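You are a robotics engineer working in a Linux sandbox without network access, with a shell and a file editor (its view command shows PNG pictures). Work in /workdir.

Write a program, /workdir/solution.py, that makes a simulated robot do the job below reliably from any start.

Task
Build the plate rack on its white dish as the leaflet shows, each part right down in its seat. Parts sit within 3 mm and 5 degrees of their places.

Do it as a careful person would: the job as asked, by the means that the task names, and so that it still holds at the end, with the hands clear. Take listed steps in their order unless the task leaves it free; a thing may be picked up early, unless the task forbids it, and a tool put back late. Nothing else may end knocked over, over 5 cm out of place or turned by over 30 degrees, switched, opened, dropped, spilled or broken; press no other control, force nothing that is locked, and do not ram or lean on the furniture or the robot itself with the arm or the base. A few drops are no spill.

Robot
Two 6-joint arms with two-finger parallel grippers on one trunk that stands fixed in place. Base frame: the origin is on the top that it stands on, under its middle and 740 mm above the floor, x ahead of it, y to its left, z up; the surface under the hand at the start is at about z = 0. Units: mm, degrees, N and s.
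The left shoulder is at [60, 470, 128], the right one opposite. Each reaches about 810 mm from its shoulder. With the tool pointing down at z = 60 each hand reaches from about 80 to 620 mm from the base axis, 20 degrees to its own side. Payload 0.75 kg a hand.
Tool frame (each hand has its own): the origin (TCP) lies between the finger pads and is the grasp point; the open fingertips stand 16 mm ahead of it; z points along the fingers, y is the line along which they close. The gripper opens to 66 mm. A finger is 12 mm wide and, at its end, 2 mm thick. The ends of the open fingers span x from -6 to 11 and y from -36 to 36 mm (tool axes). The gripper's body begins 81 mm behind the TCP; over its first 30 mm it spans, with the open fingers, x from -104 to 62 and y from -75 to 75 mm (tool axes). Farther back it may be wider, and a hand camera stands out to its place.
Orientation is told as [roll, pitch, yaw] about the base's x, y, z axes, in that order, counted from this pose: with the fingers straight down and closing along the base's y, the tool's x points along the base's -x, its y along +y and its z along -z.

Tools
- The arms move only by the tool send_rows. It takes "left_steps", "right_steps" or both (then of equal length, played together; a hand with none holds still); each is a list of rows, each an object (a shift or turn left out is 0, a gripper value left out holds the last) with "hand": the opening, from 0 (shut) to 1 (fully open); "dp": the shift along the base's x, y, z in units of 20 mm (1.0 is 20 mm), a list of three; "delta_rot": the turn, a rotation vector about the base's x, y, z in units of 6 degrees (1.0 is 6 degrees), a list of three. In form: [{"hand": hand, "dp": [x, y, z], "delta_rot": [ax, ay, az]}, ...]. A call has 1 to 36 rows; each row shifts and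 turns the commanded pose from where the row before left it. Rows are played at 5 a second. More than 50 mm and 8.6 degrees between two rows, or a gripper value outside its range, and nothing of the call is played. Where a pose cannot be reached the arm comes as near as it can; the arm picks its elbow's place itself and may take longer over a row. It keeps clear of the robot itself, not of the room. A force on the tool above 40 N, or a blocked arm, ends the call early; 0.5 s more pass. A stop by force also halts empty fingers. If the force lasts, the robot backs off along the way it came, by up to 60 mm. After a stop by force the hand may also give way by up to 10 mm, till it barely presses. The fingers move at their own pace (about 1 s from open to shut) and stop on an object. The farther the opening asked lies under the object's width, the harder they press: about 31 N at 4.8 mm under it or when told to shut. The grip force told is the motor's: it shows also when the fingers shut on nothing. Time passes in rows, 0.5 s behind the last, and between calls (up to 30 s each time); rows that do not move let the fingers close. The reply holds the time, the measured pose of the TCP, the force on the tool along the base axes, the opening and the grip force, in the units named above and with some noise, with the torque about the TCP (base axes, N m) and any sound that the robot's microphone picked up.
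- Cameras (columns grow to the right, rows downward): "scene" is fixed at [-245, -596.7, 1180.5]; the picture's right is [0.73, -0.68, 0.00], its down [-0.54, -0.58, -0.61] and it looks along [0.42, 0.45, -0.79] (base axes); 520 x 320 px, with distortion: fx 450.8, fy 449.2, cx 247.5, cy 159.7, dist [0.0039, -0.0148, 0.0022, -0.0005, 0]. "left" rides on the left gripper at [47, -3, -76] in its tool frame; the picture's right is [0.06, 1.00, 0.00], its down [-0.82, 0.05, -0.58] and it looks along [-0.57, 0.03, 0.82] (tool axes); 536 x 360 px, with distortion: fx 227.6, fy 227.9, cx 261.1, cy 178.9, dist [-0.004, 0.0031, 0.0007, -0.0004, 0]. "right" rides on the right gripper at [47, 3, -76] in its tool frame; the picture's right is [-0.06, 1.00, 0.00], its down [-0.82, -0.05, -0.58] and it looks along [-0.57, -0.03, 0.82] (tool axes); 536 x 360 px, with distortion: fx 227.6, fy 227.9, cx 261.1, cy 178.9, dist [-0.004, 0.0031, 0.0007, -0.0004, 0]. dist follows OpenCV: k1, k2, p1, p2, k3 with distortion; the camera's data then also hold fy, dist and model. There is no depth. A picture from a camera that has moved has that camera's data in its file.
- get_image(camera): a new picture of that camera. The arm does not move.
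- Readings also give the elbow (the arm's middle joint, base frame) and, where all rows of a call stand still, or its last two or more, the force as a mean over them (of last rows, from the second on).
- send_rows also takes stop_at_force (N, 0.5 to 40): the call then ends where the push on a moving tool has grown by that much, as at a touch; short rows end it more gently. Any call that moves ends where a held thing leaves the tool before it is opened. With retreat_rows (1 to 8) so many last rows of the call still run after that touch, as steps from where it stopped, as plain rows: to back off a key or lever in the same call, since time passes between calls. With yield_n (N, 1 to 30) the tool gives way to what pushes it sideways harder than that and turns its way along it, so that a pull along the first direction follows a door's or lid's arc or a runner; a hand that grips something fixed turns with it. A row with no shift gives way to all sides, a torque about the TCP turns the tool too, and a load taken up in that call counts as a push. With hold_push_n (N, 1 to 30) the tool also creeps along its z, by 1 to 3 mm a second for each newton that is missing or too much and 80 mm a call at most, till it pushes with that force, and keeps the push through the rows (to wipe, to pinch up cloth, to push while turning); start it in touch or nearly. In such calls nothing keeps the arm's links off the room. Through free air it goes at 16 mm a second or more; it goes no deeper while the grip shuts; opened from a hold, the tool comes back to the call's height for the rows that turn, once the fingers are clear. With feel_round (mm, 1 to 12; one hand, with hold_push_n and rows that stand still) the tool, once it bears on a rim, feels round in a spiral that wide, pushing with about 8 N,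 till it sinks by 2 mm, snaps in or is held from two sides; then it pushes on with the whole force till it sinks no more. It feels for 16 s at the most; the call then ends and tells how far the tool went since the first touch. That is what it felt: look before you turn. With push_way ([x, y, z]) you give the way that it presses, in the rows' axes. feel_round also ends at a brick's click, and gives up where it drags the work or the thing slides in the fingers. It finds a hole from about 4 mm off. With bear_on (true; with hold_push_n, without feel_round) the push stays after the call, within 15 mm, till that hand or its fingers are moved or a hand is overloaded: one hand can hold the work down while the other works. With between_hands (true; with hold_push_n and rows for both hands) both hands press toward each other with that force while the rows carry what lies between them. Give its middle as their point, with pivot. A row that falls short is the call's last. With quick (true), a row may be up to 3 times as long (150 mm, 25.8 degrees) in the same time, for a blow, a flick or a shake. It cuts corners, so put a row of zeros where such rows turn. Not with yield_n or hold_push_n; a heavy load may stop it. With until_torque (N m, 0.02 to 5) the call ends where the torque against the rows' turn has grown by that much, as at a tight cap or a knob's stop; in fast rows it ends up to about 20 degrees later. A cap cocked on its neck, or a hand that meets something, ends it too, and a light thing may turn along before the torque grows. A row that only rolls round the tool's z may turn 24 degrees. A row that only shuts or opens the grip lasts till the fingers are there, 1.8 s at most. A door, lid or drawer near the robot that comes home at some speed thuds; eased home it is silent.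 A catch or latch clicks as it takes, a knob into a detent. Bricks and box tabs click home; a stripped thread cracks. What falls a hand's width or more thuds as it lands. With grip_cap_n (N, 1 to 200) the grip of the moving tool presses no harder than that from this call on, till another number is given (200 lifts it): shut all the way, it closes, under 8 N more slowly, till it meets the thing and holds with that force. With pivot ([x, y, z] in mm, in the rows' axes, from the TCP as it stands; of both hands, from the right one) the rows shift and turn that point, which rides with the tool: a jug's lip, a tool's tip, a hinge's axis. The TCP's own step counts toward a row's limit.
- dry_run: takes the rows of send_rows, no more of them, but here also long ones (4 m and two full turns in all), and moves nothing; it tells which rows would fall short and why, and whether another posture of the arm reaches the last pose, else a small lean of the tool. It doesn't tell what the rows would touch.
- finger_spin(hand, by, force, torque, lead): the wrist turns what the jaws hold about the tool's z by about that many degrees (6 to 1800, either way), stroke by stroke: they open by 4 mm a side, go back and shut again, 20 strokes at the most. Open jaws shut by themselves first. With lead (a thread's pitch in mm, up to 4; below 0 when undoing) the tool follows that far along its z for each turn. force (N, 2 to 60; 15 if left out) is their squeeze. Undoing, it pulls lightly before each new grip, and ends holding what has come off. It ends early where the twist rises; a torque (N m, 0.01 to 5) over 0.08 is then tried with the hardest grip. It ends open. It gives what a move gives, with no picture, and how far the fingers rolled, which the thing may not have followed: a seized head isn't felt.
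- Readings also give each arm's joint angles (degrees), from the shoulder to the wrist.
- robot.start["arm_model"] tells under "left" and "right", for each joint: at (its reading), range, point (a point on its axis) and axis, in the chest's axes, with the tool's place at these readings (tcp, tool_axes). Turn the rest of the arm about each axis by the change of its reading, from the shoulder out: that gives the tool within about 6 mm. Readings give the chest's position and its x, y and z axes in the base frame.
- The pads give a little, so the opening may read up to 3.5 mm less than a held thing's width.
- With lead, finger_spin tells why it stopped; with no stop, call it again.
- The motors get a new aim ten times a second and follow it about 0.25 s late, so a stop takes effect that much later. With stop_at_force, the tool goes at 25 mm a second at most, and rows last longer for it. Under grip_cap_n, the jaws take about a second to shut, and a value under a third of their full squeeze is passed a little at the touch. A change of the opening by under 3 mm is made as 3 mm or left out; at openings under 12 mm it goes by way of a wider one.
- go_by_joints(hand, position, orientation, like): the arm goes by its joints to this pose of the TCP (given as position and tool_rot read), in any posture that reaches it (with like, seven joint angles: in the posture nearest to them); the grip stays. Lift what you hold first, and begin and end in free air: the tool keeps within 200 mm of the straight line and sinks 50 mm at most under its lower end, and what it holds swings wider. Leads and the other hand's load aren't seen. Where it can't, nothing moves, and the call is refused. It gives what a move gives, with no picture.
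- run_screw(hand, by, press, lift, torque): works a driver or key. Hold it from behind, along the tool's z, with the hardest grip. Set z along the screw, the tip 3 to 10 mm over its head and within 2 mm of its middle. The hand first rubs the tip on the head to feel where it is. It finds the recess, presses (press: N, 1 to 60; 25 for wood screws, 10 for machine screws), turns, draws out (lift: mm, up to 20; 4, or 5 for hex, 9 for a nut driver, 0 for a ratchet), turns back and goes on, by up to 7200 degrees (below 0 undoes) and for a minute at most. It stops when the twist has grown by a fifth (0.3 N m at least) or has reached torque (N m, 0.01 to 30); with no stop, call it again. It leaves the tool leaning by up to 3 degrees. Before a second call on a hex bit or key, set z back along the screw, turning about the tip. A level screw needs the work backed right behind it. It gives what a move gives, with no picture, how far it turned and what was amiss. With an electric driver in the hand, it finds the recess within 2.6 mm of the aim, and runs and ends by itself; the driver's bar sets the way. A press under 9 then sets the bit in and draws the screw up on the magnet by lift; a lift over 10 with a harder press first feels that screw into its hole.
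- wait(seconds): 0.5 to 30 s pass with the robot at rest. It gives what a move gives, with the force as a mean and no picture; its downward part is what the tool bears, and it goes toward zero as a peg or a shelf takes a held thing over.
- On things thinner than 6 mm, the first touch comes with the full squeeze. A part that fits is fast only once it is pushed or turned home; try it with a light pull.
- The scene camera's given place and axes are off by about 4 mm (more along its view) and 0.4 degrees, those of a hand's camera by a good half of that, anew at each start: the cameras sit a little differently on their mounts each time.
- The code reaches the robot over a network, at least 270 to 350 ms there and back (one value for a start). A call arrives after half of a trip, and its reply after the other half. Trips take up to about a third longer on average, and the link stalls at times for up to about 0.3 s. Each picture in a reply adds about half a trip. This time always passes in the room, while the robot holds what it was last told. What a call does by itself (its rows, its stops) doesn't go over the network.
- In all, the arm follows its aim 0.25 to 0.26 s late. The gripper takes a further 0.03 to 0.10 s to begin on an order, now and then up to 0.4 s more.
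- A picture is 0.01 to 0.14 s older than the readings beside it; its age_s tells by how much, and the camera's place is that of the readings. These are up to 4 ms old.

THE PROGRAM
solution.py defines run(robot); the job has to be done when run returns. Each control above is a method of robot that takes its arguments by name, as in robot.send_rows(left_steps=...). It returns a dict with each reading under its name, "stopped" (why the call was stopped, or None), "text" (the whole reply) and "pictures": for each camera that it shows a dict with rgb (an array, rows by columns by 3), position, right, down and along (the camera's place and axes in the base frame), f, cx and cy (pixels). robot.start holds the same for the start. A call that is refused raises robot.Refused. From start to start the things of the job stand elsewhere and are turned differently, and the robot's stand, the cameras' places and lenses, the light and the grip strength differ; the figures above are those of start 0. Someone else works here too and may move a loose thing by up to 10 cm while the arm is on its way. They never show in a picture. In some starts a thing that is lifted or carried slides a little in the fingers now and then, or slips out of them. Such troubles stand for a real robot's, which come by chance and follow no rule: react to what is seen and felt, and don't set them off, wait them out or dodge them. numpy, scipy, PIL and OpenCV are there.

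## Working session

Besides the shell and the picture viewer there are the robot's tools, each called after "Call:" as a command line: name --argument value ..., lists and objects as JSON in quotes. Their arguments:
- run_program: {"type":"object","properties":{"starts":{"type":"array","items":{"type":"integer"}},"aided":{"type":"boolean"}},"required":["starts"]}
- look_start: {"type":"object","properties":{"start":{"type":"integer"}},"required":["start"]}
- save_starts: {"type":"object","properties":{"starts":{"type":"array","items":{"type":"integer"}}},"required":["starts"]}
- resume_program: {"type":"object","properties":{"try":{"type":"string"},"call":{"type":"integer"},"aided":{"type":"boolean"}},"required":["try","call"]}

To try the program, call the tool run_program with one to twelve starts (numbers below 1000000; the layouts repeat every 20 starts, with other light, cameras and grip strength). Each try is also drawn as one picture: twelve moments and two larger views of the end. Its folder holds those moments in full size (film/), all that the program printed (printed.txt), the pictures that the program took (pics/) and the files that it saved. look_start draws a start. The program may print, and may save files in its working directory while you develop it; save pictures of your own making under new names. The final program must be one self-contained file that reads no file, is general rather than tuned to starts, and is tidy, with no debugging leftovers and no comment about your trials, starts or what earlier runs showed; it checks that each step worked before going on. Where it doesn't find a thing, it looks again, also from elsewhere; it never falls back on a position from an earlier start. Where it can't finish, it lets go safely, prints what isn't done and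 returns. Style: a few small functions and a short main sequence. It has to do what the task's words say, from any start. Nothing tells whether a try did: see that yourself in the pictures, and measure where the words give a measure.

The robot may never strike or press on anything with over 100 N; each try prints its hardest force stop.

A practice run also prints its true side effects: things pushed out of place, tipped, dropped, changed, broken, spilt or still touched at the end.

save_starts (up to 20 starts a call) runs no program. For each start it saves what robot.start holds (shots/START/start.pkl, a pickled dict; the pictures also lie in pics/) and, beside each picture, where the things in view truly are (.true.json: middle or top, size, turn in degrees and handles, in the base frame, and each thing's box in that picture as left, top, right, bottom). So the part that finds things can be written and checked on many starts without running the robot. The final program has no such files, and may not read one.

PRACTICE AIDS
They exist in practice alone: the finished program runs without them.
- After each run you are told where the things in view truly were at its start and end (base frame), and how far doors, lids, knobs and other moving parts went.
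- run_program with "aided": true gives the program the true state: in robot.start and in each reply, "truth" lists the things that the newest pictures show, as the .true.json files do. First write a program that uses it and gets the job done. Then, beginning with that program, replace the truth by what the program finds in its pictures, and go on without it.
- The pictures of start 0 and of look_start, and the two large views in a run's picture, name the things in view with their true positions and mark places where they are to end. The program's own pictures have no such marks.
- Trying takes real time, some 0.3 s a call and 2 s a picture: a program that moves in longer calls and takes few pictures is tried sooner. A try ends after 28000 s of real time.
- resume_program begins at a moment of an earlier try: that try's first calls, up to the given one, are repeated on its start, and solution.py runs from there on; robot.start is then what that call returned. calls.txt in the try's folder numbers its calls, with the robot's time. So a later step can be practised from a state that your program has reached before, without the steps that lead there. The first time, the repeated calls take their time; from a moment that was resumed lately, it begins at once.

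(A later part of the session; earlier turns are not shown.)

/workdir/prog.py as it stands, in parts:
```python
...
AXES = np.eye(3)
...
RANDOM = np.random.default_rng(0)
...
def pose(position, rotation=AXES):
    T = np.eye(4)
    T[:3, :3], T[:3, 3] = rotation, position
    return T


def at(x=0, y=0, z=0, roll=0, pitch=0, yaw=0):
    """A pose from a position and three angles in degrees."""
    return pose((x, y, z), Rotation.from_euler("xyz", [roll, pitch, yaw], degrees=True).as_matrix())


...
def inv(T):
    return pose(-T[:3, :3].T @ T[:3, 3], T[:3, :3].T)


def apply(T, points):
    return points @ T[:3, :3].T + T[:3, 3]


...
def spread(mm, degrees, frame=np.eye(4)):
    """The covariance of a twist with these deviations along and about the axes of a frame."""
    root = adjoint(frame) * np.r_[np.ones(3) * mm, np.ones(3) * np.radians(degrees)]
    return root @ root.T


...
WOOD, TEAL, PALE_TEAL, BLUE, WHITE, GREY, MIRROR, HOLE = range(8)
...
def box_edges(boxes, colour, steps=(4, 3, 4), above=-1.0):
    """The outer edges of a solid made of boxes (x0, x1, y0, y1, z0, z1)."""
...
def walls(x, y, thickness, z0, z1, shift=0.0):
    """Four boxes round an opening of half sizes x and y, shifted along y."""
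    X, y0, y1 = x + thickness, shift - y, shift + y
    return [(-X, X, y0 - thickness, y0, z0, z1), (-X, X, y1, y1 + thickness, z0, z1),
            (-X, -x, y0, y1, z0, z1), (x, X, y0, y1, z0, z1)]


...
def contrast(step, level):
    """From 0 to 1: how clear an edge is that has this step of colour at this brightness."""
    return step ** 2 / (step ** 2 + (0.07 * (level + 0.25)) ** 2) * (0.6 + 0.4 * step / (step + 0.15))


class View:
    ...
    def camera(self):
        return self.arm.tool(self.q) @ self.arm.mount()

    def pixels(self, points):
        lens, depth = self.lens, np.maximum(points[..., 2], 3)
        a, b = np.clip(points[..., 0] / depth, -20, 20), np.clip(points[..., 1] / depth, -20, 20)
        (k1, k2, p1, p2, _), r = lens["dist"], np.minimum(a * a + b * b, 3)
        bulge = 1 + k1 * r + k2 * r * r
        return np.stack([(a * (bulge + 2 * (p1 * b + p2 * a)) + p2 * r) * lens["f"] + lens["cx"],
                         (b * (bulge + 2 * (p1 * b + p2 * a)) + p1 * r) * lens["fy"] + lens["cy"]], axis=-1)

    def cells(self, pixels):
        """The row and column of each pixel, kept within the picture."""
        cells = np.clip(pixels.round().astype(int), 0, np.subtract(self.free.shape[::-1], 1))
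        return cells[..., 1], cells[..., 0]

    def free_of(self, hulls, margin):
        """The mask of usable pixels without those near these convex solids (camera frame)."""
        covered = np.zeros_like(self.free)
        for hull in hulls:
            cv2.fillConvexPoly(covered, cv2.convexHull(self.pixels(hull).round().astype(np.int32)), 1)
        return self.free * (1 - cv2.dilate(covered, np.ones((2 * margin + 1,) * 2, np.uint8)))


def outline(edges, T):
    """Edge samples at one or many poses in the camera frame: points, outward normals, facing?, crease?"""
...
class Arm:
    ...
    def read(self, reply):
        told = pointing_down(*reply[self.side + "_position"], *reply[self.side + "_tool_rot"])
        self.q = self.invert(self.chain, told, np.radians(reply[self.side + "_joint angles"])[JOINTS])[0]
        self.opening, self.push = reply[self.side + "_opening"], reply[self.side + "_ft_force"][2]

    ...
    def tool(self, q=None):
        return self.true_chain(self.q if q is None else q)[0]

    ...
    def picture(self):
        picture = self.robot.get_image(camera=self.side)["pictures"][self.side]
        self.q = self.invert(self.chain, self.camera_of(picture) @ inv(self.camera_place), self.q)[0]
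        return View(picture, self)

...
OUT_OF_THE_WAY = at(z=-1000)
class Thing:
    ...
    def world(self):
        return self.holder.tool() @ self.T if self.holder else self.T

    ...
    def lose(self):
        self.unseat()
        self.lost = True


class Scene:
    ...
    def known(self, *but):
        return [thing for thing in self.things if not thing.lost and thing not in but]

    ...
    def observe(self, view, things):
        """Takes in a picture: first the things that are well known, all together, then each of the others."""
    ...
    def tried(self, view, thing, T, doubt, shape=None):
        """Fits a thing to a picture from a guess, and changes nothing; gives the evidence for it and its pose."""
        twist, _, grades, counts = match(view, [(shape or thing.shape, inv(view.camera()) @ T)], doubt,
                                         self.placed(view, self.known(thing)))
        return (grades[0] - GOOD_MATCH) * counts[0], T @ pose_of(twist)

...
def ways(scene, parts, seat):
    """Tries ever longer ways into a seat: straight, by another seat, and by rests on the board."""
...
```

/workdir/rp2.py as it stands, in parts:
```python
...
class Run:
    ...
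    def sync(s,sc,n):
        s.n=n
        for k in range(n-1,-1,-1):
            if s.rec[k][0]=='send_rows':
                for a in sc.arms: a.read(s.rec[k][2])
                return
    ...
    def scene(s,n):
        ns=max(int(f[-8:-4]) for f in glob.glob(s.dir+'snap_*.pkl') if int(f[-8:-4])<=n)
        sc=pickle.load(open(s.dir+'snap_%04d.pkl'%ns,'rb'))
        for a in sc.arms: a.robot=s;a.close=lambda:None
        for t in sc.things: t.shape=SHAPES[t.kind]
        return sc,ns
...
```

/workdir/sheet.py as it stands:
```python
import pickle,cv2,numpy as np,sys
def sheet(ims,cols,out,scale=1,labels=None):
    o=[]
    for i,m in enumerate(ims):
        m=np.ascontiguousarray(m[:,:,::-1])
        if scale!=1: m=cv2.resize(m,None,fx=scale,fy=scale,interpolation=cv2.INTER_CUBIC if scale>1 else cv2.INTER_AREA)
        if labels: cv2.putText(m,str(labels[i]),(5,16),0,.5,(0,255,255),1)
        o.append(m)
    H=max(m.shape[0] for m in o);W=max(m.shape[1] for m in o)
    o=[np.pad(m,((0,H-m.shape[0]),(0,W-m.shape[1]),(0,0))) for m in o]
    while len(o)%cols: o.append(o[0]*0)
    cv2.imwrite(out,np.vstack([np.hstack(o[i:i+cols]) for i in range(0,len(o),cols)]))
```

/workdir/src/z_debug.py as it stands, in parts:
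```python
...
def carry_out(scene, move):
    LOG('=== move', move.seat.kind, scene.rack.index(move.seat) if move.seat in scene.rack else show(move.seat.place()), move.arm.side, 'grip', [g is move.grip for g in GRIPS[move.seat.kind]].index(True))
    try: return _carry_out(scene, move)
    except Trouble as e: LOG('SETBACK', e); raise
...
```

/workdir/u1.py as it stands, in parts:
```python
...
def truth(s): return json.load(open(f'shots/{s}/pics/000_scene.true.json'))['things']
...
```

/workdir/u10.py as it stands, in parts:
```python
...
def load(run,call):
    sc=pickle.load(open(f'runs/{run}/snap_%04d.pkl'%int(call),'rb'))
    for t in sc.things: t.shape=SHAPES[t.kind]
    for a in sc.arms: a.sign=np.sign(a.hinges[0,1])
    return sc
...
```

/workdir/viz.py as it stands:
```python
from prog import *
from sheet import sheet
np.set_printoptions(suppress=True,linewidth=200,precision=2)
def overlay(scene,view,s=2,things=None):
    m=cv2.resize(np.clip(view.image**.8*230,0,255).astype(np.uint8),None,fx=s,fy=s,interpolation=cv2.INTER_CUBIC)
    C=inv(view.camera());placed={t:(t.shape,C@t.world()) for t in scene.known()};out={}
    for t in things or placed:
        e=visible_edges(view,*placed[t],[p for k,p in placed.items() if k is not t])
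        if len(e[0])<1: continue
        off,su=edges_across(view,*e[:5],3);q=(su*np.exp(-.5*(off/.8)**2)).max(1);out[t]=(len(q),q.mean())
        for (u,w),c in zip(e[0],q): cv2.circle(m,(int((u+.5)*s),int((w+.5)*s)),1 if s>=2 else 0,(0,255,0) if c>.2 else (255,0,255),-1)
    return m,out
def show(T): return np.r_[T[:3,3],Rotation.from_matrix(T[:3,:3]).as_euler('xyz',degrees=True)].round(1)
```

View /workdir/v/m.jpg

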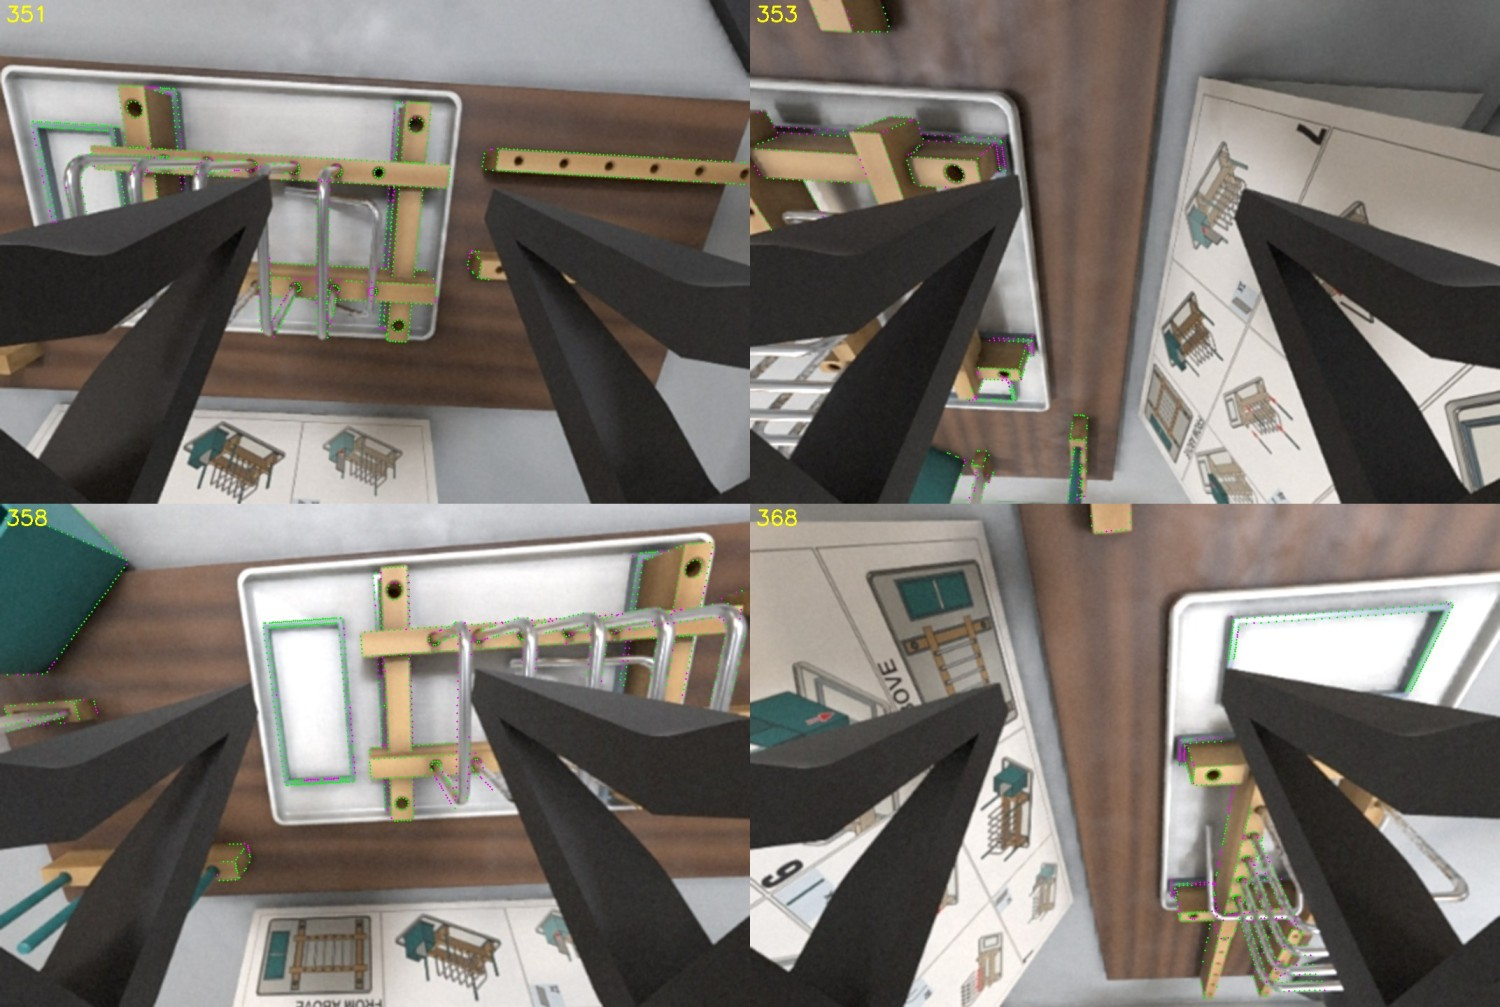

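```bash
cd /workdir && cat > drops.py <<'E'
import pickle,glob,re,sys
import numpy as np
NAMES = dict(bar='cross bar', rail='long rail', hoop='plate hoop', peg='glass peg', cup='cutlery cup', divider='cup divider')
for f in sorted(sum([glob.glob(f'runs/{p}*/log.txt') for p in sys.argv[1:]],[])):
    L=open(f).read().splitlines();rec=None;kind=None
    for i,l in enumerate(L):
        w=l.split()
        if '=== move' in l: kind=w[4]
        if 'STAGED DROP' in l or ('!!' in l and 'left the tool' in l):
            rec=rec or pickle.load(open(f.replace('log.txt','rec.pkl'),'rb'));n=int(w[0]);n0=int(L[0].split()[0])
            odd=None
            for k in range(n-n0,min(len(rec),n-n0+40)):
                tr=rec[k][2].get('truth');tr=tr['things'] if isinstance(tr,dict) else tr or []
                for x in tr:
                    if x['name']==NAMES[kind] and rec[k][0]=='get_image' and 8<x['tilt']<172 and not odd: odd=x
            nxt=[re.sub(' +',' ',m)[:60].strip() for m in L[i+1:] if '=== move' in m or 'IMPASSE' in m or 'TROUBLE in next' in m or 'SETBACK' in m][1:4]
            print(f.split('/')[1],n,kind,odd and (odd['centre'],odd['yaw'],odd['tilt'],odd['foot_top_z']),'|'.join(nxt)[:150])
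E
python drops.py 023 024 | sed -e 's/\.0//g' -e 's/=== move//g' -e 's/TROUBLE in next_move no arm can bring/NOARM/g'
```

```text
023_start46 362 peg ([450, -466, 15], 138, 100, [-1, 30]) 378 839  peg 13 right grip 0|409 912  peg 10 left grip 0|445 998  peg 13 right grip 0
023_start46 641 divider ([366, -353, 18], -90, 90, [16, 20]) 664 1502 NOARM a divider to|664 1502 NOARM a divider to|664 1502 TROUBLE in next_move 
023_start49 228 hoop ([330, -29, 52], -91, 58, [21, 83]) 332 1000 IMPASSE the hoop is not found|332 1000  hoop 5 left grip 0|366 1077  hoop 6 left grip 0
023_start49 641 peg ([397, -137, 33], -148, 84, [21, 45]) 659 1700 NOARM a peg to its|659 1700 NOARM a peg to its|659 1700 TROUBLE in next_move 
023_start49 732 divider None 748 1909  divider 15 right grip 0
023_start56 233 hoop ([363, 23, 73], -180, 57, [20, 126]) 340 988 IMPASSE the hoop is not found|340 988  hoop 6 left grip 0|352 1028 SETBACK the left arm was stopped: stopped in row 1
023_start56 352 hoop ([363, 24, 73], -180, 57, [20, 126]) 451 1392 IMPASSE the hoop is not found|451 1392  hoop 7 left grip 0|482 1466  hoop 8 left grip 0
023_start56 750 peg ([450, -339, 53], 179, 90, [47, 59]) 766 2104  peg 12 right grip 1|795 2167  peg 13 right grip 0|797 2172 SETBACK the peg is not seen where it should be
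023_start56 1140 divider None 1156 3516  divider 15 right grip 0
023_start57 450 peg None 466 1027  peg 13 right grip 0|497 1096  peg 11 left grip 0|536 1179  peg 12 right grip 0
023_start57 632 divider ([336, -337, 40], 7, 90, [16, 65]) 648 1411 NOARM a divider to|648 1411 NOARM a divider to|648 1411 TROUBLE in next_move 
023_start60 268 hoop ([335, 173, 49], -88, 51, [15, 82]) 319 788  hoop 7 left grip 0|355 867  hoop 8 left grip 0|385 928  hoop 9 left grip 0
023_start60 493 peg ([351, -566, 5], -99, 90, [-1, 11]) 509 1220  peg 13 right grip 0|537 1288  peg 11 left grip 0|568 1359  peg 12 right grip 0
023_start60 661 cup None 677 1614  cup 14 right grip 0|704 1678  divider 15 right grip 0|716 1705 SETBACK the held thing left the tool
023_start60 714 divider None 730 1737  divider 15 right grip 0
023_start62 226 hoop ([307, -24, 116], -93, 25, [68, 165]) 246 610  hoop 5 left grip 0|248 620 SETBACK the hoop is not seen where it should be|348 998 IMPASSE the hoop is not found
023_start62 645 peg ([455, -340, 53], -177, 90, [46, 60]) 661 1657  peg 12 right grip 1|690 1719  peg 13 right grip 0|698 1735 SETBACK the fingers shut to 0 mm on the peg
023_start67 210 hoop ([291, 361, 89], -90, 9, [40, 139]) 226 548  hoop 5 left grip 0|256 611  hoop 6 left grip 0|289 676  hoop 7 left grip 0
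023_start67 493 peg None 512 1178  peg 11 left grip 0|541 1247  peg 12 right grip 0|570 1308  peg 13 right grip 0
023_start67 610 cup None 626 1428  cup 14 right grip 0|652 1483  divider 15 right grip 0|665 1512 SETBACK the held thing left the tool
023_start67 663 divider ([373, -315, 18], -90, 90, [16, 20]) 686 1579 NOARM a divider to|686 1579 NOARM a divider to|686 1579 TROUBLE in next_move 
023_start70 535 peg None 552 1272  peg 12 right grip 0|567 1314  peg 13 right grip 0|596 1373  cup 14 right grip 0
023_start72 391 hoop ([256, 467, 12], 121, 93, [-1, 25]) 433 1001 NOARM a hoop to it|433 1001 NOARM a hoop to it|433 1001 TROUBLE in next_move 
023_start72 570 peg ([382, -137, 33], -39, 84, [21, 45]) 587 1381  peg 12 right grip 1|617 1457  peg 13 right grip 3|646 1519  cup 14 right grip 0
023_start72 683 divider None 699 1632  divider 15 right grip 0
023_start73 320 hoop None 336 757  hoop 9 left grip 0|369 837  peg 13 right grip 0|398 907  peg 10 left grip 0
023_start73 481 peg None 498 1152  peg 11 left grip 0|513 1193  peg 12 right grip 0|543 1259  peg 13 right grip 0
023_start73 584 cup None 601 1386  cup 14 right grip 0|616 1423  divider 15 right grip 0|627 1448 SETBACK the held thing left the tool
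023_start73 625 divider None 641 1481  divider 15 right grip 0
023_start74 155 divider None 169 431  divider 15 right grip 0
023_start79 469 peg ([417, -277, 42], -95, 66, [14, 71]) 485 1070  peg 13 right grip 0|516 1142  peg 11 left grip 0|581 1273  peg 12 right grip 0
023_start79 676 divider None 692 1554  divider 15 right grip 0
024_start80 343 hoop ([326, 76, 52], 88, 56, [21, 82]) 368 809 NOARM a hoop to its|368 809 NOARM a hoop to its|368 809 TROUBLE in next_move n
```

```bash
cd /workdir && export OMP_NUM_THREADS=1; mkdir -p cases; cat > cs.py <<'E'
"""cs.py RUN:CALL:KIND[:count] -> cases/RUN_CALL.pkl : scene with the part lost and the views that followed"""
from rp2 import *
def make(run,n,kind,count=8):
    r=Run(run);m=max(m for m,k in r.moves if m<=n);sc,ns=r.scene(m)
    for a in sc.arms: a.sign=np.sign(a.hinges[0,1])
    T=[T for j in sorted(r.ds) if j>m for kd,T,h,ip,_ in r.ds[j]['things'] if ip][0]
    part=min([t for t in sc.things if t.kind==kind],key=lambda t:np.linalg.norm((t.T-T)[:3,3]));part.lose()
    side=r.log[[k for mm,k in r.moves if mm==m][0]].split()[-3];r.sync(sc,n);part.T=OUT_OF_THE_WAY@sc.arms[side=='right'].tool()
    views=[];truth=None
    for j in [j for j in sorted(r.pics) if j>n][:count]:
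        r.sync(sc,j);v=sc.arms[r.rec[j-1][1]['camera']=='right'].picture();sc.observe(v,sc.known());v.seen=v.camera();v.n=j;views.append(v)
        tr=r.rec[j-1][2].get('truth');tr=tr['things'] if isinstance(tr,dict) else tr or []
        for x in tr:
            if x['name']==NAMES[kind] and 8<x['tilt']<172 and not truth: truth=x
    for a in sc.arms: a.robot=None;del a.close
    print(run,n,ns,m,[v.n for v in views],truth and (truth['centre'],truth['yaw'],truth['tilt']),'drop at',part.T[:2,3].round(),'drift',[np.abs(v.seen-v.camera())[:3,3].max().round(1) for v in views])
    pickle.dump((sc,part,views,truth),open(f'cases/{run}_{n}.pkl','wb'))
if __name__=='__main__':
    for a in sys.argv[1:]:
        a=a.split(':');make(a[0],int(a[1]),a[2],*map(int,a[3:]))
E
(python cs.py 024_start80:343:hoop 023_start49:228:hoop 023_start56:233:hoop 023_start60:268:hoop:4 023_start62:226:hoop:4 023_start72:391:hoop:8 &
python cs.py 023_start49:641:peg:4 023_start56:750:peg:4 023_start62:645:peg:4 023_start79:469:peg:4 023_start46:362:peg:4 023_start46:641:divider:4 023_start57:632:divider:4 023_start67:663:divider:6; wait) 2>&1 | sed 's/np.float64//g'
```

```text
023_start49 641 627 627 [648, 649, 651, 653] ([397.0, -137.0, 33.0], -148.0, 84) drop at [396. -88.] drift [(0.8), (0.4), (1.4), (0.0)]
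023_start56 750 735 735 [757, 758, 760, 762] ([450.0, -339.0, 53.0], 179.0, 90) drop at [ 451. -285.] drift [(0.1), (0.7), (0.7), (0.0)]
023_start62 645 633 633 [652, 653, 655, 657] ([455.0, -340.0, 53.0], -177.0, 90) drop at [ 451. -285.] drift [(0.2), (1.3), (1.5), (0.0)]
023_start79 469 456 456 [476, 477, 479, 481] ([417.0, -277.0, 42.0], -95.0, 66) drop at [ 417. -226.] drift [(1.3), (1.1), (1.1), (0.0)]
023_start46 362 349 349 [369, 370, 372, 374] ([450.0, -466.0, 15.0], 138.0, 100) drop at [ 456. -377.] drift [(0.6), (0.6), (1.4), (0.0)]
023_start46 641 630 630 [648, 649, 651, 653] ([366.0, -353.0, 18.0], -90.0, 90) drop at [ 311. -347.] drift [(0.1), (0.1), (0.2), (0.0)]
023_start57 632 621 621 [639, 640, 642, 644] ([336.0, -337.0, 40.0], 7.0, 90) drop at [ 334. -253.] drift [(0.1), (0.8), (0.7), (0.0)]
023_start67 663 652 652 [670, 671, 673, 675, 677, 679] ([373.0, -315.0, 18.0], -90.0, 90) drop at [ 319. -307.] drift [(0.2), (0.5), (0.4), (0.6), (0.4), (0.0)]
024_start80 343 328 328 [348, 349, 351, 353, 355, 358, 361, 363] ([326.0, 76.0, 52.0], 88.0, 56) drop at [308. 128.] drift [(0.7), (0.7), (0.5), (1.9), (0.4), (0.1), (1.2), (0.0)]
023_start49 228 215 215 [235, 236, 238, 241, 244, 247, 250, 253] ([330.0, -29.0, 52.0], -91.0, 58) drop at [330.  11.] drift [(1.8), (2.1), (1.1), (1.4), (2.6), (1.9), (0.3), (0.0)]
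023_start56 233 222 222 [240, 241, 243, 246, 249, 252, 255, 258] ([363.0, 23.0, 73.0], -180.0, 57) drop at [308.  10.] drift [(2.8), (1.9), (3.2), (1.3), (2.9), (0.5), (0.2), (0.0)]
023_start60 268 257 257 [275, 276, 278, 280] ([335.0, 173.0, 49.0], -88.0, 51) drop at [297. 218.] drift [(0.2), (0.3), (1.1), (0.0)]
023_start62 226 215 215 [233, 234, 237, 240] ([307.0, -24.0, 116.0], -93.0, 25) drop at [307.  -3.] drift [(1.1), (0.5), (0.2), (0.0)]
023_start72 391 380 380 [398, 399, 401, 403, 405, 407, 409, 411] ([256.0, 467.0, 12.0], 121.0, 93) drop at [294. 405.] drift [(1.3), (0.1), (1.0), (1.0), (2.0), (1.4), (1.2), (0.0)]
```

```bash
cd /workdir && export OMP_NUM_THREADS=1; cat > cv.py <<'E'
from viz import *
import pickle,sys
def load(c): return pickle.load(open(f'cases/{c}.pkl','rb'))
def crops(c,T=None,half=70,most=6):
    sc,part,views,tr=load(c) if isinstance(c,str) else c;P=apply(sc.dish.T@inv(at(305.5,0,16)),np.array(tr['centre']));out=[]
    for v in views:
        p=apply(inv(v.seen),P);u=v.pixels(p)
        if p[2]>50 and 0<u[0]<536 and 0<u[1]<360:
            m=cv2.resize(np.clip(v.image**.8*230,0,255).astype(np.uint8),None,fx=2,fy=2,interpolation=cv2.INTER_CUBIC)
            if T is not None:
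                for w in v.pixels(outline(part.shape.edges,inv(v.seen)@T)[0])[::3]: cv2.circle(m,tuple(((w+.5)*2).astype(int)),1,(255,0,255),-1)
            m=cv2.getRectSubPix(m,(4*half,4*half),tuple(u*2));cv2.putText(m,str(v.n),(4,20),0,.7,(255,255,0),2);out.append((p[2]-100*v.free[v.cells(u)],m))
    out=[m for _,m in sorted(out,key=first)[:most]]
    return np.hstack(out+[np.zeros((4*half,4*half,3),np.uint8)]*(most-len(out)))
if __name__=='__main__':
    cv2.imwrite('v/m.jpg',np.vstack([crops(c,most=5) for c in sys.argv[1:]])[:,:,::-1],[1,90])
E
python cv.py 024_start80_343 023_start49_228 023_start56_233 023_start60_268 023_start62_226
```

```text
(no output)
```

View /workdir/v/m.jpg

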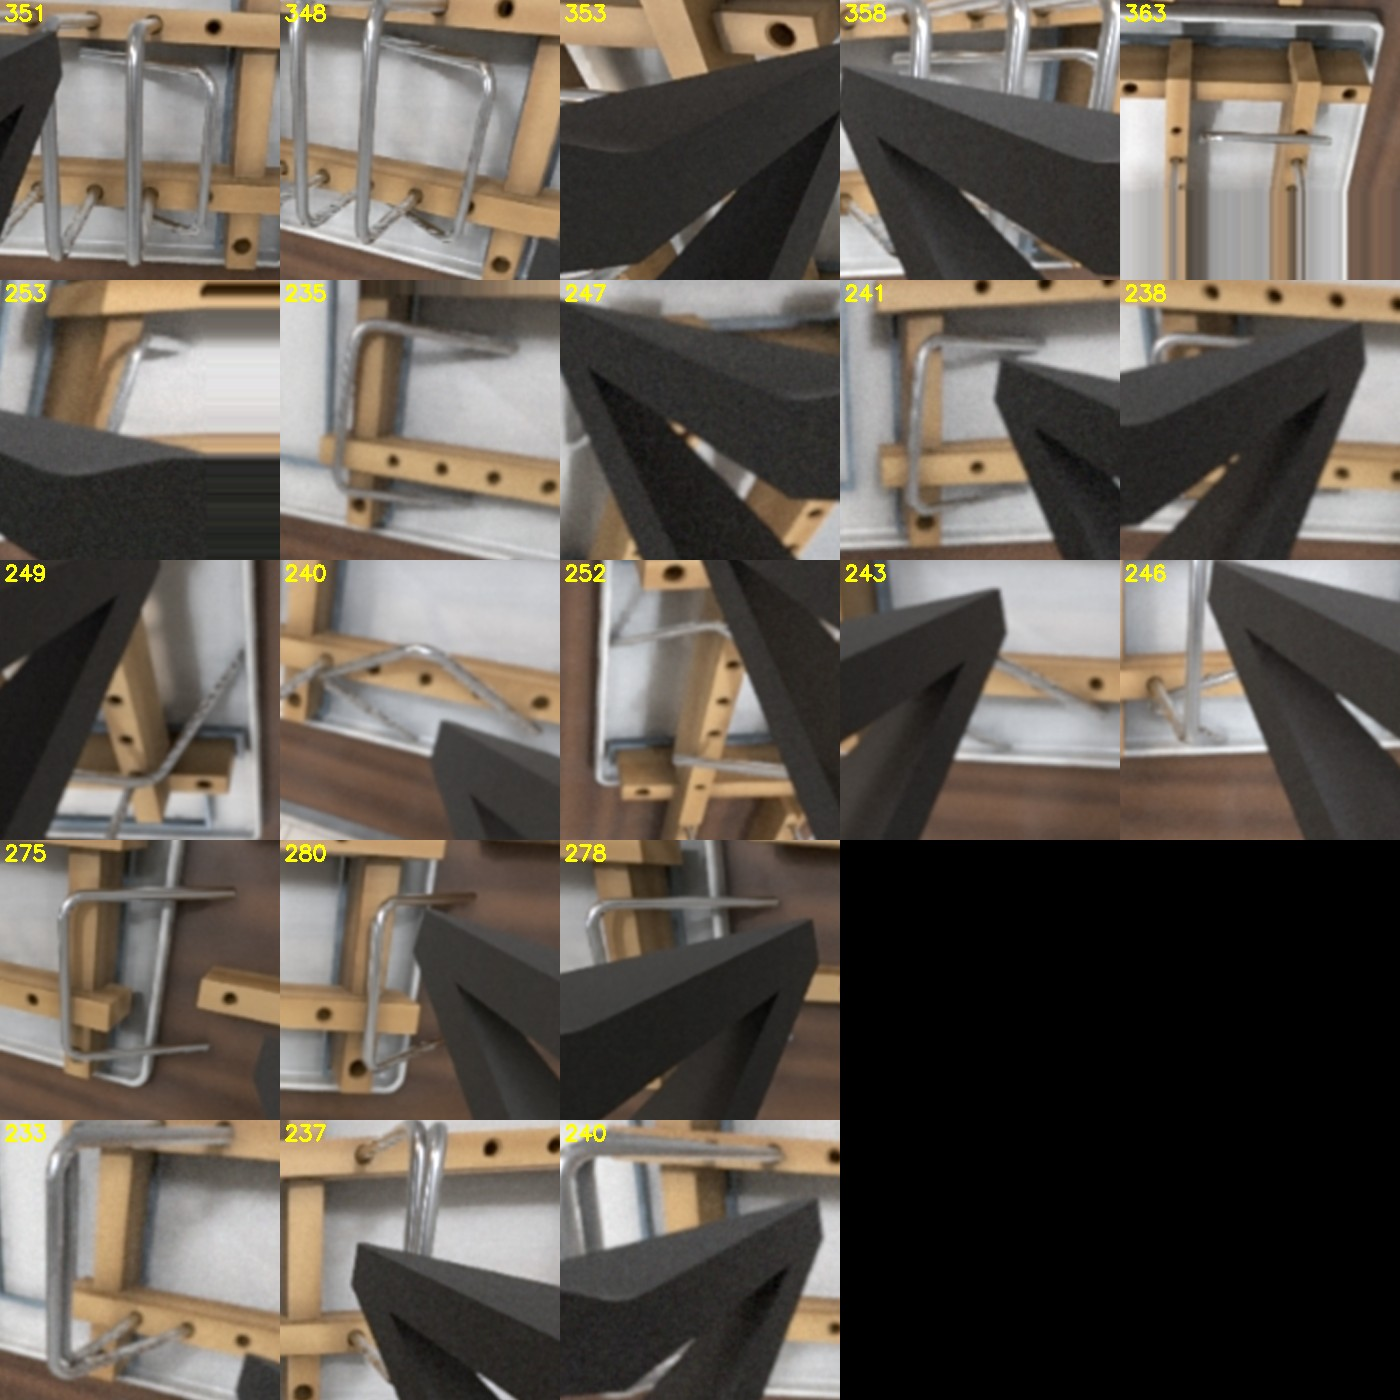

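```bash
cd /workdir && export OMP_NUM_THREADS=1; cat > rs.py <<'E'
from cv import *
import time,warnings;warnings.simplefilter('ignore')
def free_mask(sc,view,thing):
    C=inv(view.seen)
    hulls=[apply(C@o.world(),np.array(list(product(*box)))) for o in sc.known(thing) for box in o.shape.boxes]
    return view.free_of([h for h in hulls if h[:,2].min()>20],2)

def rod_evidence(view, colour, free):
    """For twelve directions: how much each pixel looks like a piece of a thin rod of this colour."""
    levels = np.clip(200 * view.image, 0, 255).astype(np.uint8)
    thin = cv2.GaussianBlur(np.linalg.norm(view.image - cv2.medianBlur(levels, 21) / np.float32(200), axis=2), (0, 0), 1.2)
    dx, dy = (cv2.Sobel(view.image, -1, *order) for order in ((1, 0), (0, 1)))
    xx, xy, yy = (cv2.GaussianBlur((a * b).sum(axis=2), (0, 0), 2.5) for a, b in ((dx, dx), (dx, dy), (dy, dy)))
    clear = contrast(thin, view.image[..., 1]) * view.colours[colour]
    angles = np.arange(12, dtype=np.float32)[:, None, None] * np.float32(np.pi / 6)
    along = np.maximum(((yy - xx) * np.cos(angles) - 2 * xy * np.sin(angles)) / (xx + yy + 1e-4), 0) ** 3
    return free * (np.array([cv2.dilate(layer, None) for layer in clear * along]) - BASE)
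BASE=0.15
def support(views, maps, poses, points, ways):
    total = 0
    for view, evidence in zip(views, maps):
        T = (inv(view.seen) @ poses).astype(np.float32)
        turned = np.swapaxes(T[:, :3, :3], 1, 2)
        p, w = points.astype(np.float32) @ turned + T[:, None, :3, 3], ways.astype(np.float32) @ turned
        d = w[..., :2] * p[..., 2:] - p[..., :2] * w[..., 2:]
        k = np.round(np.arctan2(d[..., 1], d[..., 0]) * 12 / np.pi).astype(int) % 12
        total = total + evidence[(k,) + view.cells(view.pixels(p))].mean(axis=1)
    return total
def poses_of(xyz,rot):
    P=np.tile(np.eye(4),(len(rot),1,1));P[:,:3,:3]=rot.as_matrix();P[:,:3,3]=xyz;return P
def search(sc,part,views):
    t0=time.time()
    rods=part.shape.edges[part.shape.edges[:,13]>0];rods=rods[np.linalg.norm(rods[:,3:6],axis=1)>0]
    rods=rods[np.unique(rods[:,:3].round(2),axis=0,return_index=True,return_counts=True)[1]][::2]
    maps=[rod_evidence(v,int(rods[:,12].max()),free_mask(sc,v,part)) for v in views]
    spots=np.mgrid[100:600:3,-570:570:3,3:170:3].reshape(3,-1).T.astype(np.float32);spots=spots[np.linalg.norm(spots[:,:2]-part.T[:2,3],axis=1)<200]
    s=sum(m.max(axis=0)[v.cells(v.pixels(apply(inv(v.seen).astype(np.float32),spots)))] for v,m in zip(views,maps))
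    spots=spots[np.argsort(-s)[:2000]];t1=time.time()
    def best(poses,points,ways,n):
        s=support(views,maps,poses,points,ways);k=np.argsort(-s)[:n];return poses[k],s[k]
    line=np.arange(-32,33,8)[:,None]*AXES[2]
    P=poses_of(np.repeat(spots,100,0),Rotation.random(200000,random_state=1))
    P,s=best(P,line,AXES[[2]*9],300);t2=time.time()
    k=RANDOM.integers(len(rods),size=100000)
    anchors=poses_of(0,Rotation.from_rotvec(RANDOM.uniform(0,2*np.pi,(len(k),1))*AXES[2]))@np.array([inv(pose(r[:3],Rotation.align_vectors(r[3:6],AXES[2])[0].as_matrix())) for r in rods])[k]
    P=P[RANDOM.integers(len(P),size=len(k))]@anchors
    P,s=best(P,rods[:,:3],rods[:,3:6],200);t3=time.time()
    mid=at(z=55)
    for w in (3,2,1.5,1):
        Q=np.repeat(P,50,0)@mid@poses_of(RANDOM.normal(size=(10000,3))*w,Rotation.from_rotvec(RANDOM.normal(size=(10000,3))*w/50))@inv(mid)
        Q[::50]=P;ss=support(views,maps,Q,rods[:,:3],rods[:,3:6]).reshape(-1,50);P=Q.reshape(-1,50,4,4)[np.arange(len(P)),ss.argmax(1)];s=ss.max(1)
    out=[];M=(P@mid)[:,:3,3]
    for _ in range(5):
        k=s.argmax();out.append((s[k],P[k]));s[np.linalg.norm(M-M[k],axis=1)<10]=-9
    print('times',np.diff([t0,t1,t2,t3,time.time()]).round(1))
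    return out,maps
if __name__=='__main__':
    rows=[]
    for c in sys.argv[1:]:
        sc,part,views,tr=case=load(c);out,maps=search(sc,part,views);print(c,tr['centre'],tr['yaw'],tr['tilt'])
        for s,T in out[:4]:
            fits=[sc.tried(v,part,T,spread(2,2)) for v in views]
            print('  %.2f'%s,apply(at(305.5,0,16)@inv(sc.dish.T)@T,part.shape.size*(0,0,.5)).round(),np.degrees(np.arccos(T[2,2])).round(),np.round([f[0] for f in fits]))
        rows.append(crops(case,out[0][1],most=5))
    cv2.imwrite('v/m%d.jpg'%(part.kind=='peg'),np.vstack(rows)[:,:,::-1],[1,90])
E
(python rs.py 024_start80_343 023_start49_228 023_start56_233 023_start60_268 023_start62_226 023_start72_391 > v/o0.txt 2>&1 & python rs.py 023_start49_641 023_start56_750 023_start62_645 023_start79_469 023_start46_362 > v/o1.txt 2>&1; wait); cat v/o0.txt v/o1.txt
```

```text
times [1.6 3.  4.7 1.3]
024_start80_343 [326.0, 76.0, 52.0] 88.0 56
  1.87 [193.  98.  49.] 161.0 [-0. -0.  2. -0.  1. -1. -0. 11.]
  1.87 [179.  70.  -8.] 41.0 [-0. -0.  5. -0. -3.  5. -0. 14.]
  1.87 [179.  96.  -8.] 46.0 [-0. -0.  3. -0.  2.  7. -0.  3.]
  1.85 [176.  68. -18.] 42.0 [-0. -0.  3. -2. -2.  2. -0. 11.]
times [1.6 3.  4.9 1.3]
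023_start49_228 [330.0, -29.0, 52.0] -91.0 58
  1.31 [537. -90.  -2.] 97.0 [ -6.  -0.  -1.  -3.  -6. -15.  -0.  -0.]
  1.29 [ 538. -104.   -4.] 95.0 [ -4.  -0.  -0.  -4.  -6. -12.  -0.   1.]
  1.28 [541. -30.  -7.] 82.0 [ 3. -0.  4.  1. -4. -2. -0. -0.]
  1.24 [534. -83.   4.] 95.0 [ -7.  -0.  -1.  -4.  -6. -14.  -0.  -0.]
times [1.5 2.7 4.8 1.4]
023_start56_233 [363.0, 23.0, 73.0] -180.0 57
  1.58 [172.  66. -34.] 81.0 [-0. -0. -0. -1. -0. -0. -0. -0.]
  1.54 [177.  80. -17.] 57.0 [-0. -0.  6.  3. -0. -0.  2. -0.]
  1.52 [174.  68. -30.] 15.0 [-0. -0. -0.  0. -0. -0. -0. -0.]
  1.52 [174.  84. -28.] 66.0 [-0. -0. -0. -0. -0. -0. -2. -1.]
times [0.8 1.3 2.6 0.8]
023_start60_268 [335.0, 173.0, 49.0] -88.0 51
  1.13 [180. 110.  -1.] 64.0 [-0. -0. 11.  7.]
  1.12 [174.  77. -22.] 23.0 [-0. -0.  0.  2.]
  1.12 [182.  95.   3.] 27.0 [-0. -0.  4. 17.]
  1.11 [176.  91. -17.] 27.0 [-0. -0.  3.  7.]
times [0.9 1.6 2.5 0.8]
023_start62_226 [307.0, -24.0, 116.0] -93.0 25
  1.15 [525. -44.  13.] 137.0 [-2. -0.  2. -2.]
  1.13 [516. -51.  24.] 131.0 [-4. -0.  0. -2.]
  1.12 [505. -45.  37.] 53.0 [ 6. -0.  7.  3.]
  1.11 [495. -51.  47.] 131.0 [-3. -0. -3. -2.]
times [1.5 3.1 4.9 1.4]
023_start72_391 [256.0, 467.0, 12.0] 121.0 93
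  1.08 [255. 468.   8.] 92.0 [17. -0. 10.  5. 11. -0. -0.  3.]
  0.99 [258. 467.  18.] 96.0 [ 5. -0. 17.  4. 11. -0. -0.  1.]
  0.82 [251. 461.  10.] 80.0 [-12.  -0. -15.  -9.  -1.  -0.  -0.  -1.]
  0.75 [176. 457.  -9.] 51.0 [  8.  -0. -11.  -5.   3.  -0.  -0.  -5.]
times [1.  1.7 0.8 0.2]
023_start49_641 [397.0, -137.0, 33.0] -148.0 84
  1.04 [ 402. -140.   21.] 93.0 [-0. 11.  1. 21.]
  1.01 [ 401. -116.   21.] 86.0 [-0.  8.  3. 14.]
  1.00 [ 401. -131.   17.] 94.0 [-0.  9. -3. 18.]
  -9.00 [ 400. -137.   19.] 101.0 [-0. 11. 10. 22.]
times [0.8 1.5 1.  0.3]
023_start56_750 [450.0, -339.0, 53.0] 179.0 90
  0.66 [ 603. -141.  114.] 60.0 [-0. -0. -0.  0.]
  0.66 [ 601. -151.  119.] 59.0 [-0. -2. -0.  0.]
  0.66 [ 607. -131.  107.] 120.0 [-0. -0. -0.  0.]
  0.65 [ 597. -158.  127.] 118.0 [-0. -6. -0. -0.]
times [0.8 1.6 1.  0.3]
023_start62_645 [455.0, -340.0, 53.0] -177.0 90
  0.68 [ 368. -503.  106.] 44.0 [-0. -0. -3. -0.]
  0.67 [ 371. -496.  115.] 45.0 [-0. -0. -3. -6.]
  0.67 [ 361. -494.  117.] 135.0 [-0. -0. -2. -6.]
  0.65 [ 367. -489.  123.] 48.0 [-0. -0. -3. -3.]
times [0.8 1.7 1.  0.3]
023_start79_469 [417.0, -277.0, 42.0] -95.0 66
  1.04 [ 423. -281.   53.] 163.0 [-0. -3. -0.  2.]
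  1.04 [ 411. -280.   16.] 17.0 [-0.  1. -0.  0.]
  1.03 [ 417. -279.   40.] 163.0 [-0.  1. -0. -1.]
  1.03 [ 420. -279.   30.] 162.0 [-0.  6. -0.  3.]
times [1.  1.7 1.  0.3]
023_start46_362 [450.0, -466.0, 15.0] 138.0 100
  1.29 [ 452. -470.   11.] 63.0 [-0. 10.  9.  8.]
  1.26 [ 454. -479.    0.] 129.0 [-0.  1.  0. -1.]
  -9.00 [ 453. -470.    7.] 63.0 [-0.  8.  5.  9.]
  -9.00 [ 453. -470.    7.] 63.0 [-0.  7.  4.  9.]
```

```bash
cd /workdir && export OMP_NUM_THREADS=1; cat > rs2.py <<'E'
from rs import *
rows=[]
for a in sys.argv[1:]:
    c,k=a.split(':');sc,part,views,tr=load(c);v=views[int(k)]
    e=rod_evidence(v,MIRROR if part.kind=='hoop' else PALE_TEAL,free_mask(sc,v,part)).max(0)
    rows.append(np.hstack([np.clip(v.image**.8*230,0,255),np.repeat(np.clip(50+e*280,0,255)[...,None],3,2)]).astype(np.uint8))
cv2.imwrite('v/m.jpg',np.vstack(rows)[:,:,::-1],[1,90])
E
python rs2.py 024_start80_343:0 023_start49_228:0 023_start60_268:0 023_start79_469:1
```

```text
(no output)
```

View /workdir/v/m.jpg

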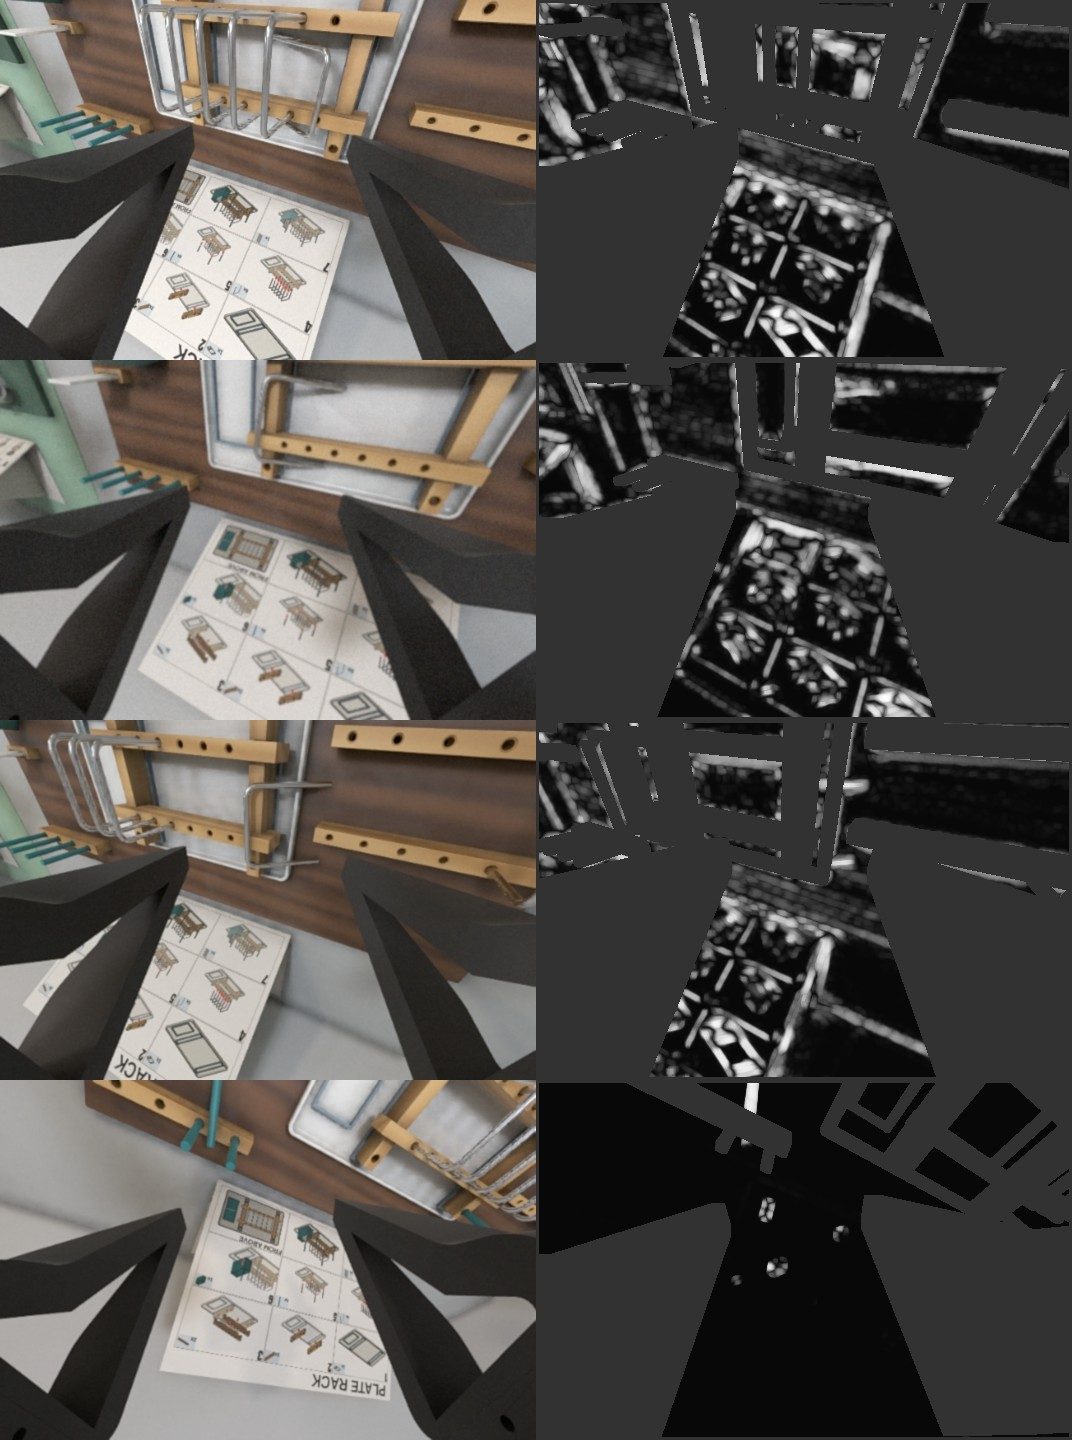

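```bash
cd /workdir && export OMP_NUM_THREADS=1; python - <<'E'
s=open('rs.py').read()
a=s.index('def free_mask');b=s.index('BASE=0.15')
s=s[:a]+'''BOARD=box_edges([(-120,199,-430,430,-16,0)],WOOD)
RIM=box_edges(walls(102.4, 171, 8.6, 0, 13.8),WHITE)
def direction(n): return np.round(np.arctan2(n[...,1],n[...,0])*12/np.pi).astype(int)%12
def free_mask(sc,view,thing):
    C=inv(view.seen);m=np.zeros((12,)+view.free.shape,np.uint8)
    for edges,T in [(o.shape.edges,o.world()) for o in sc.known(thing)]+[(BOARD,sc.board),(RIM,sc.dish.T)]:
        p,n,f,_=outline(edges,C@T);f&=p[:,2]>20
        for d in (-1,0,1): m[((direction(n[f])+d)%12,)+view.cells(view.pixels(p[f]))]=1
    leaf=apply(C@sc.board,np.array([(229+.6*u,y,u) for u in (-16,320) for y in (-215,215)]))
    leaf=apply(C@sc.board,np.array([(229+.6*u,y,u) for u in range(-16,321,16) for y in range(-215,216,43)]))
    free=view.free_of([leaf[leaf[:,2]>20]] if (leaf[:,2]>20).any() else [],2)
    return free,np.array([1-cv2.dilate(x,np.ones((7,7))) for x in m])

def rod_evidence(view, colour, masks):
    """For twelve directions: how much each pixel looks like a piece of a thin rod of this colour."""
    free,unexplained=masks
    maps=[];y,x=np.mgrid[-5:6,-5:6]
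    for k,angle in enumerate(np.arange(12)*np.pi/12):
        c,s=np.cos(angle),np.sin(angle);u,w=x*c+y*s,y*c-x*s
        def shifted(a,r): return np.roll(a,(round(r*s),round(r*c)),(0,1))
        kernel=u*np.exp(-u*u/1.2-w*w/18);kernel/=(kernel*u).sum()
        step=np.linalg.norm(cv2.filter2D(view.image,-1,kernel),axis=2)
        edge=contrast(step,view.image[...,1])*(step>=np.maximum(shifted(step,1),shifted(step,-1)))*unexplained[k]
        edge=cv2.dilate(edge,np.ones((2,2)))
        rod=np.max([np.minimum(shifted(edge,r),shifted(edge,-r)) for r in RADII[colour]],axis=0)
        maps.append(free*(cv2.dilate(rod*view.colours[colour],None)-BASE))
    return np.array(maps)
RADII={MIRROR:(2,3,4),PALE_TEAL:(3,4.5,6,7.5)}
'''+s[b:]
s=s.replace("k = np.round(np.arctan2(d[..., 1], d[..., 0]) * 12 / np.pi).astype(int) % 12","k = (direction(d)+6)%12")
open('rs.py','w').write(s)
E
python rs2.py 024_start80_343:0 023_start49_228:0 023_start60_268:0 023_start79_469:1
```

```text
(no output)
```

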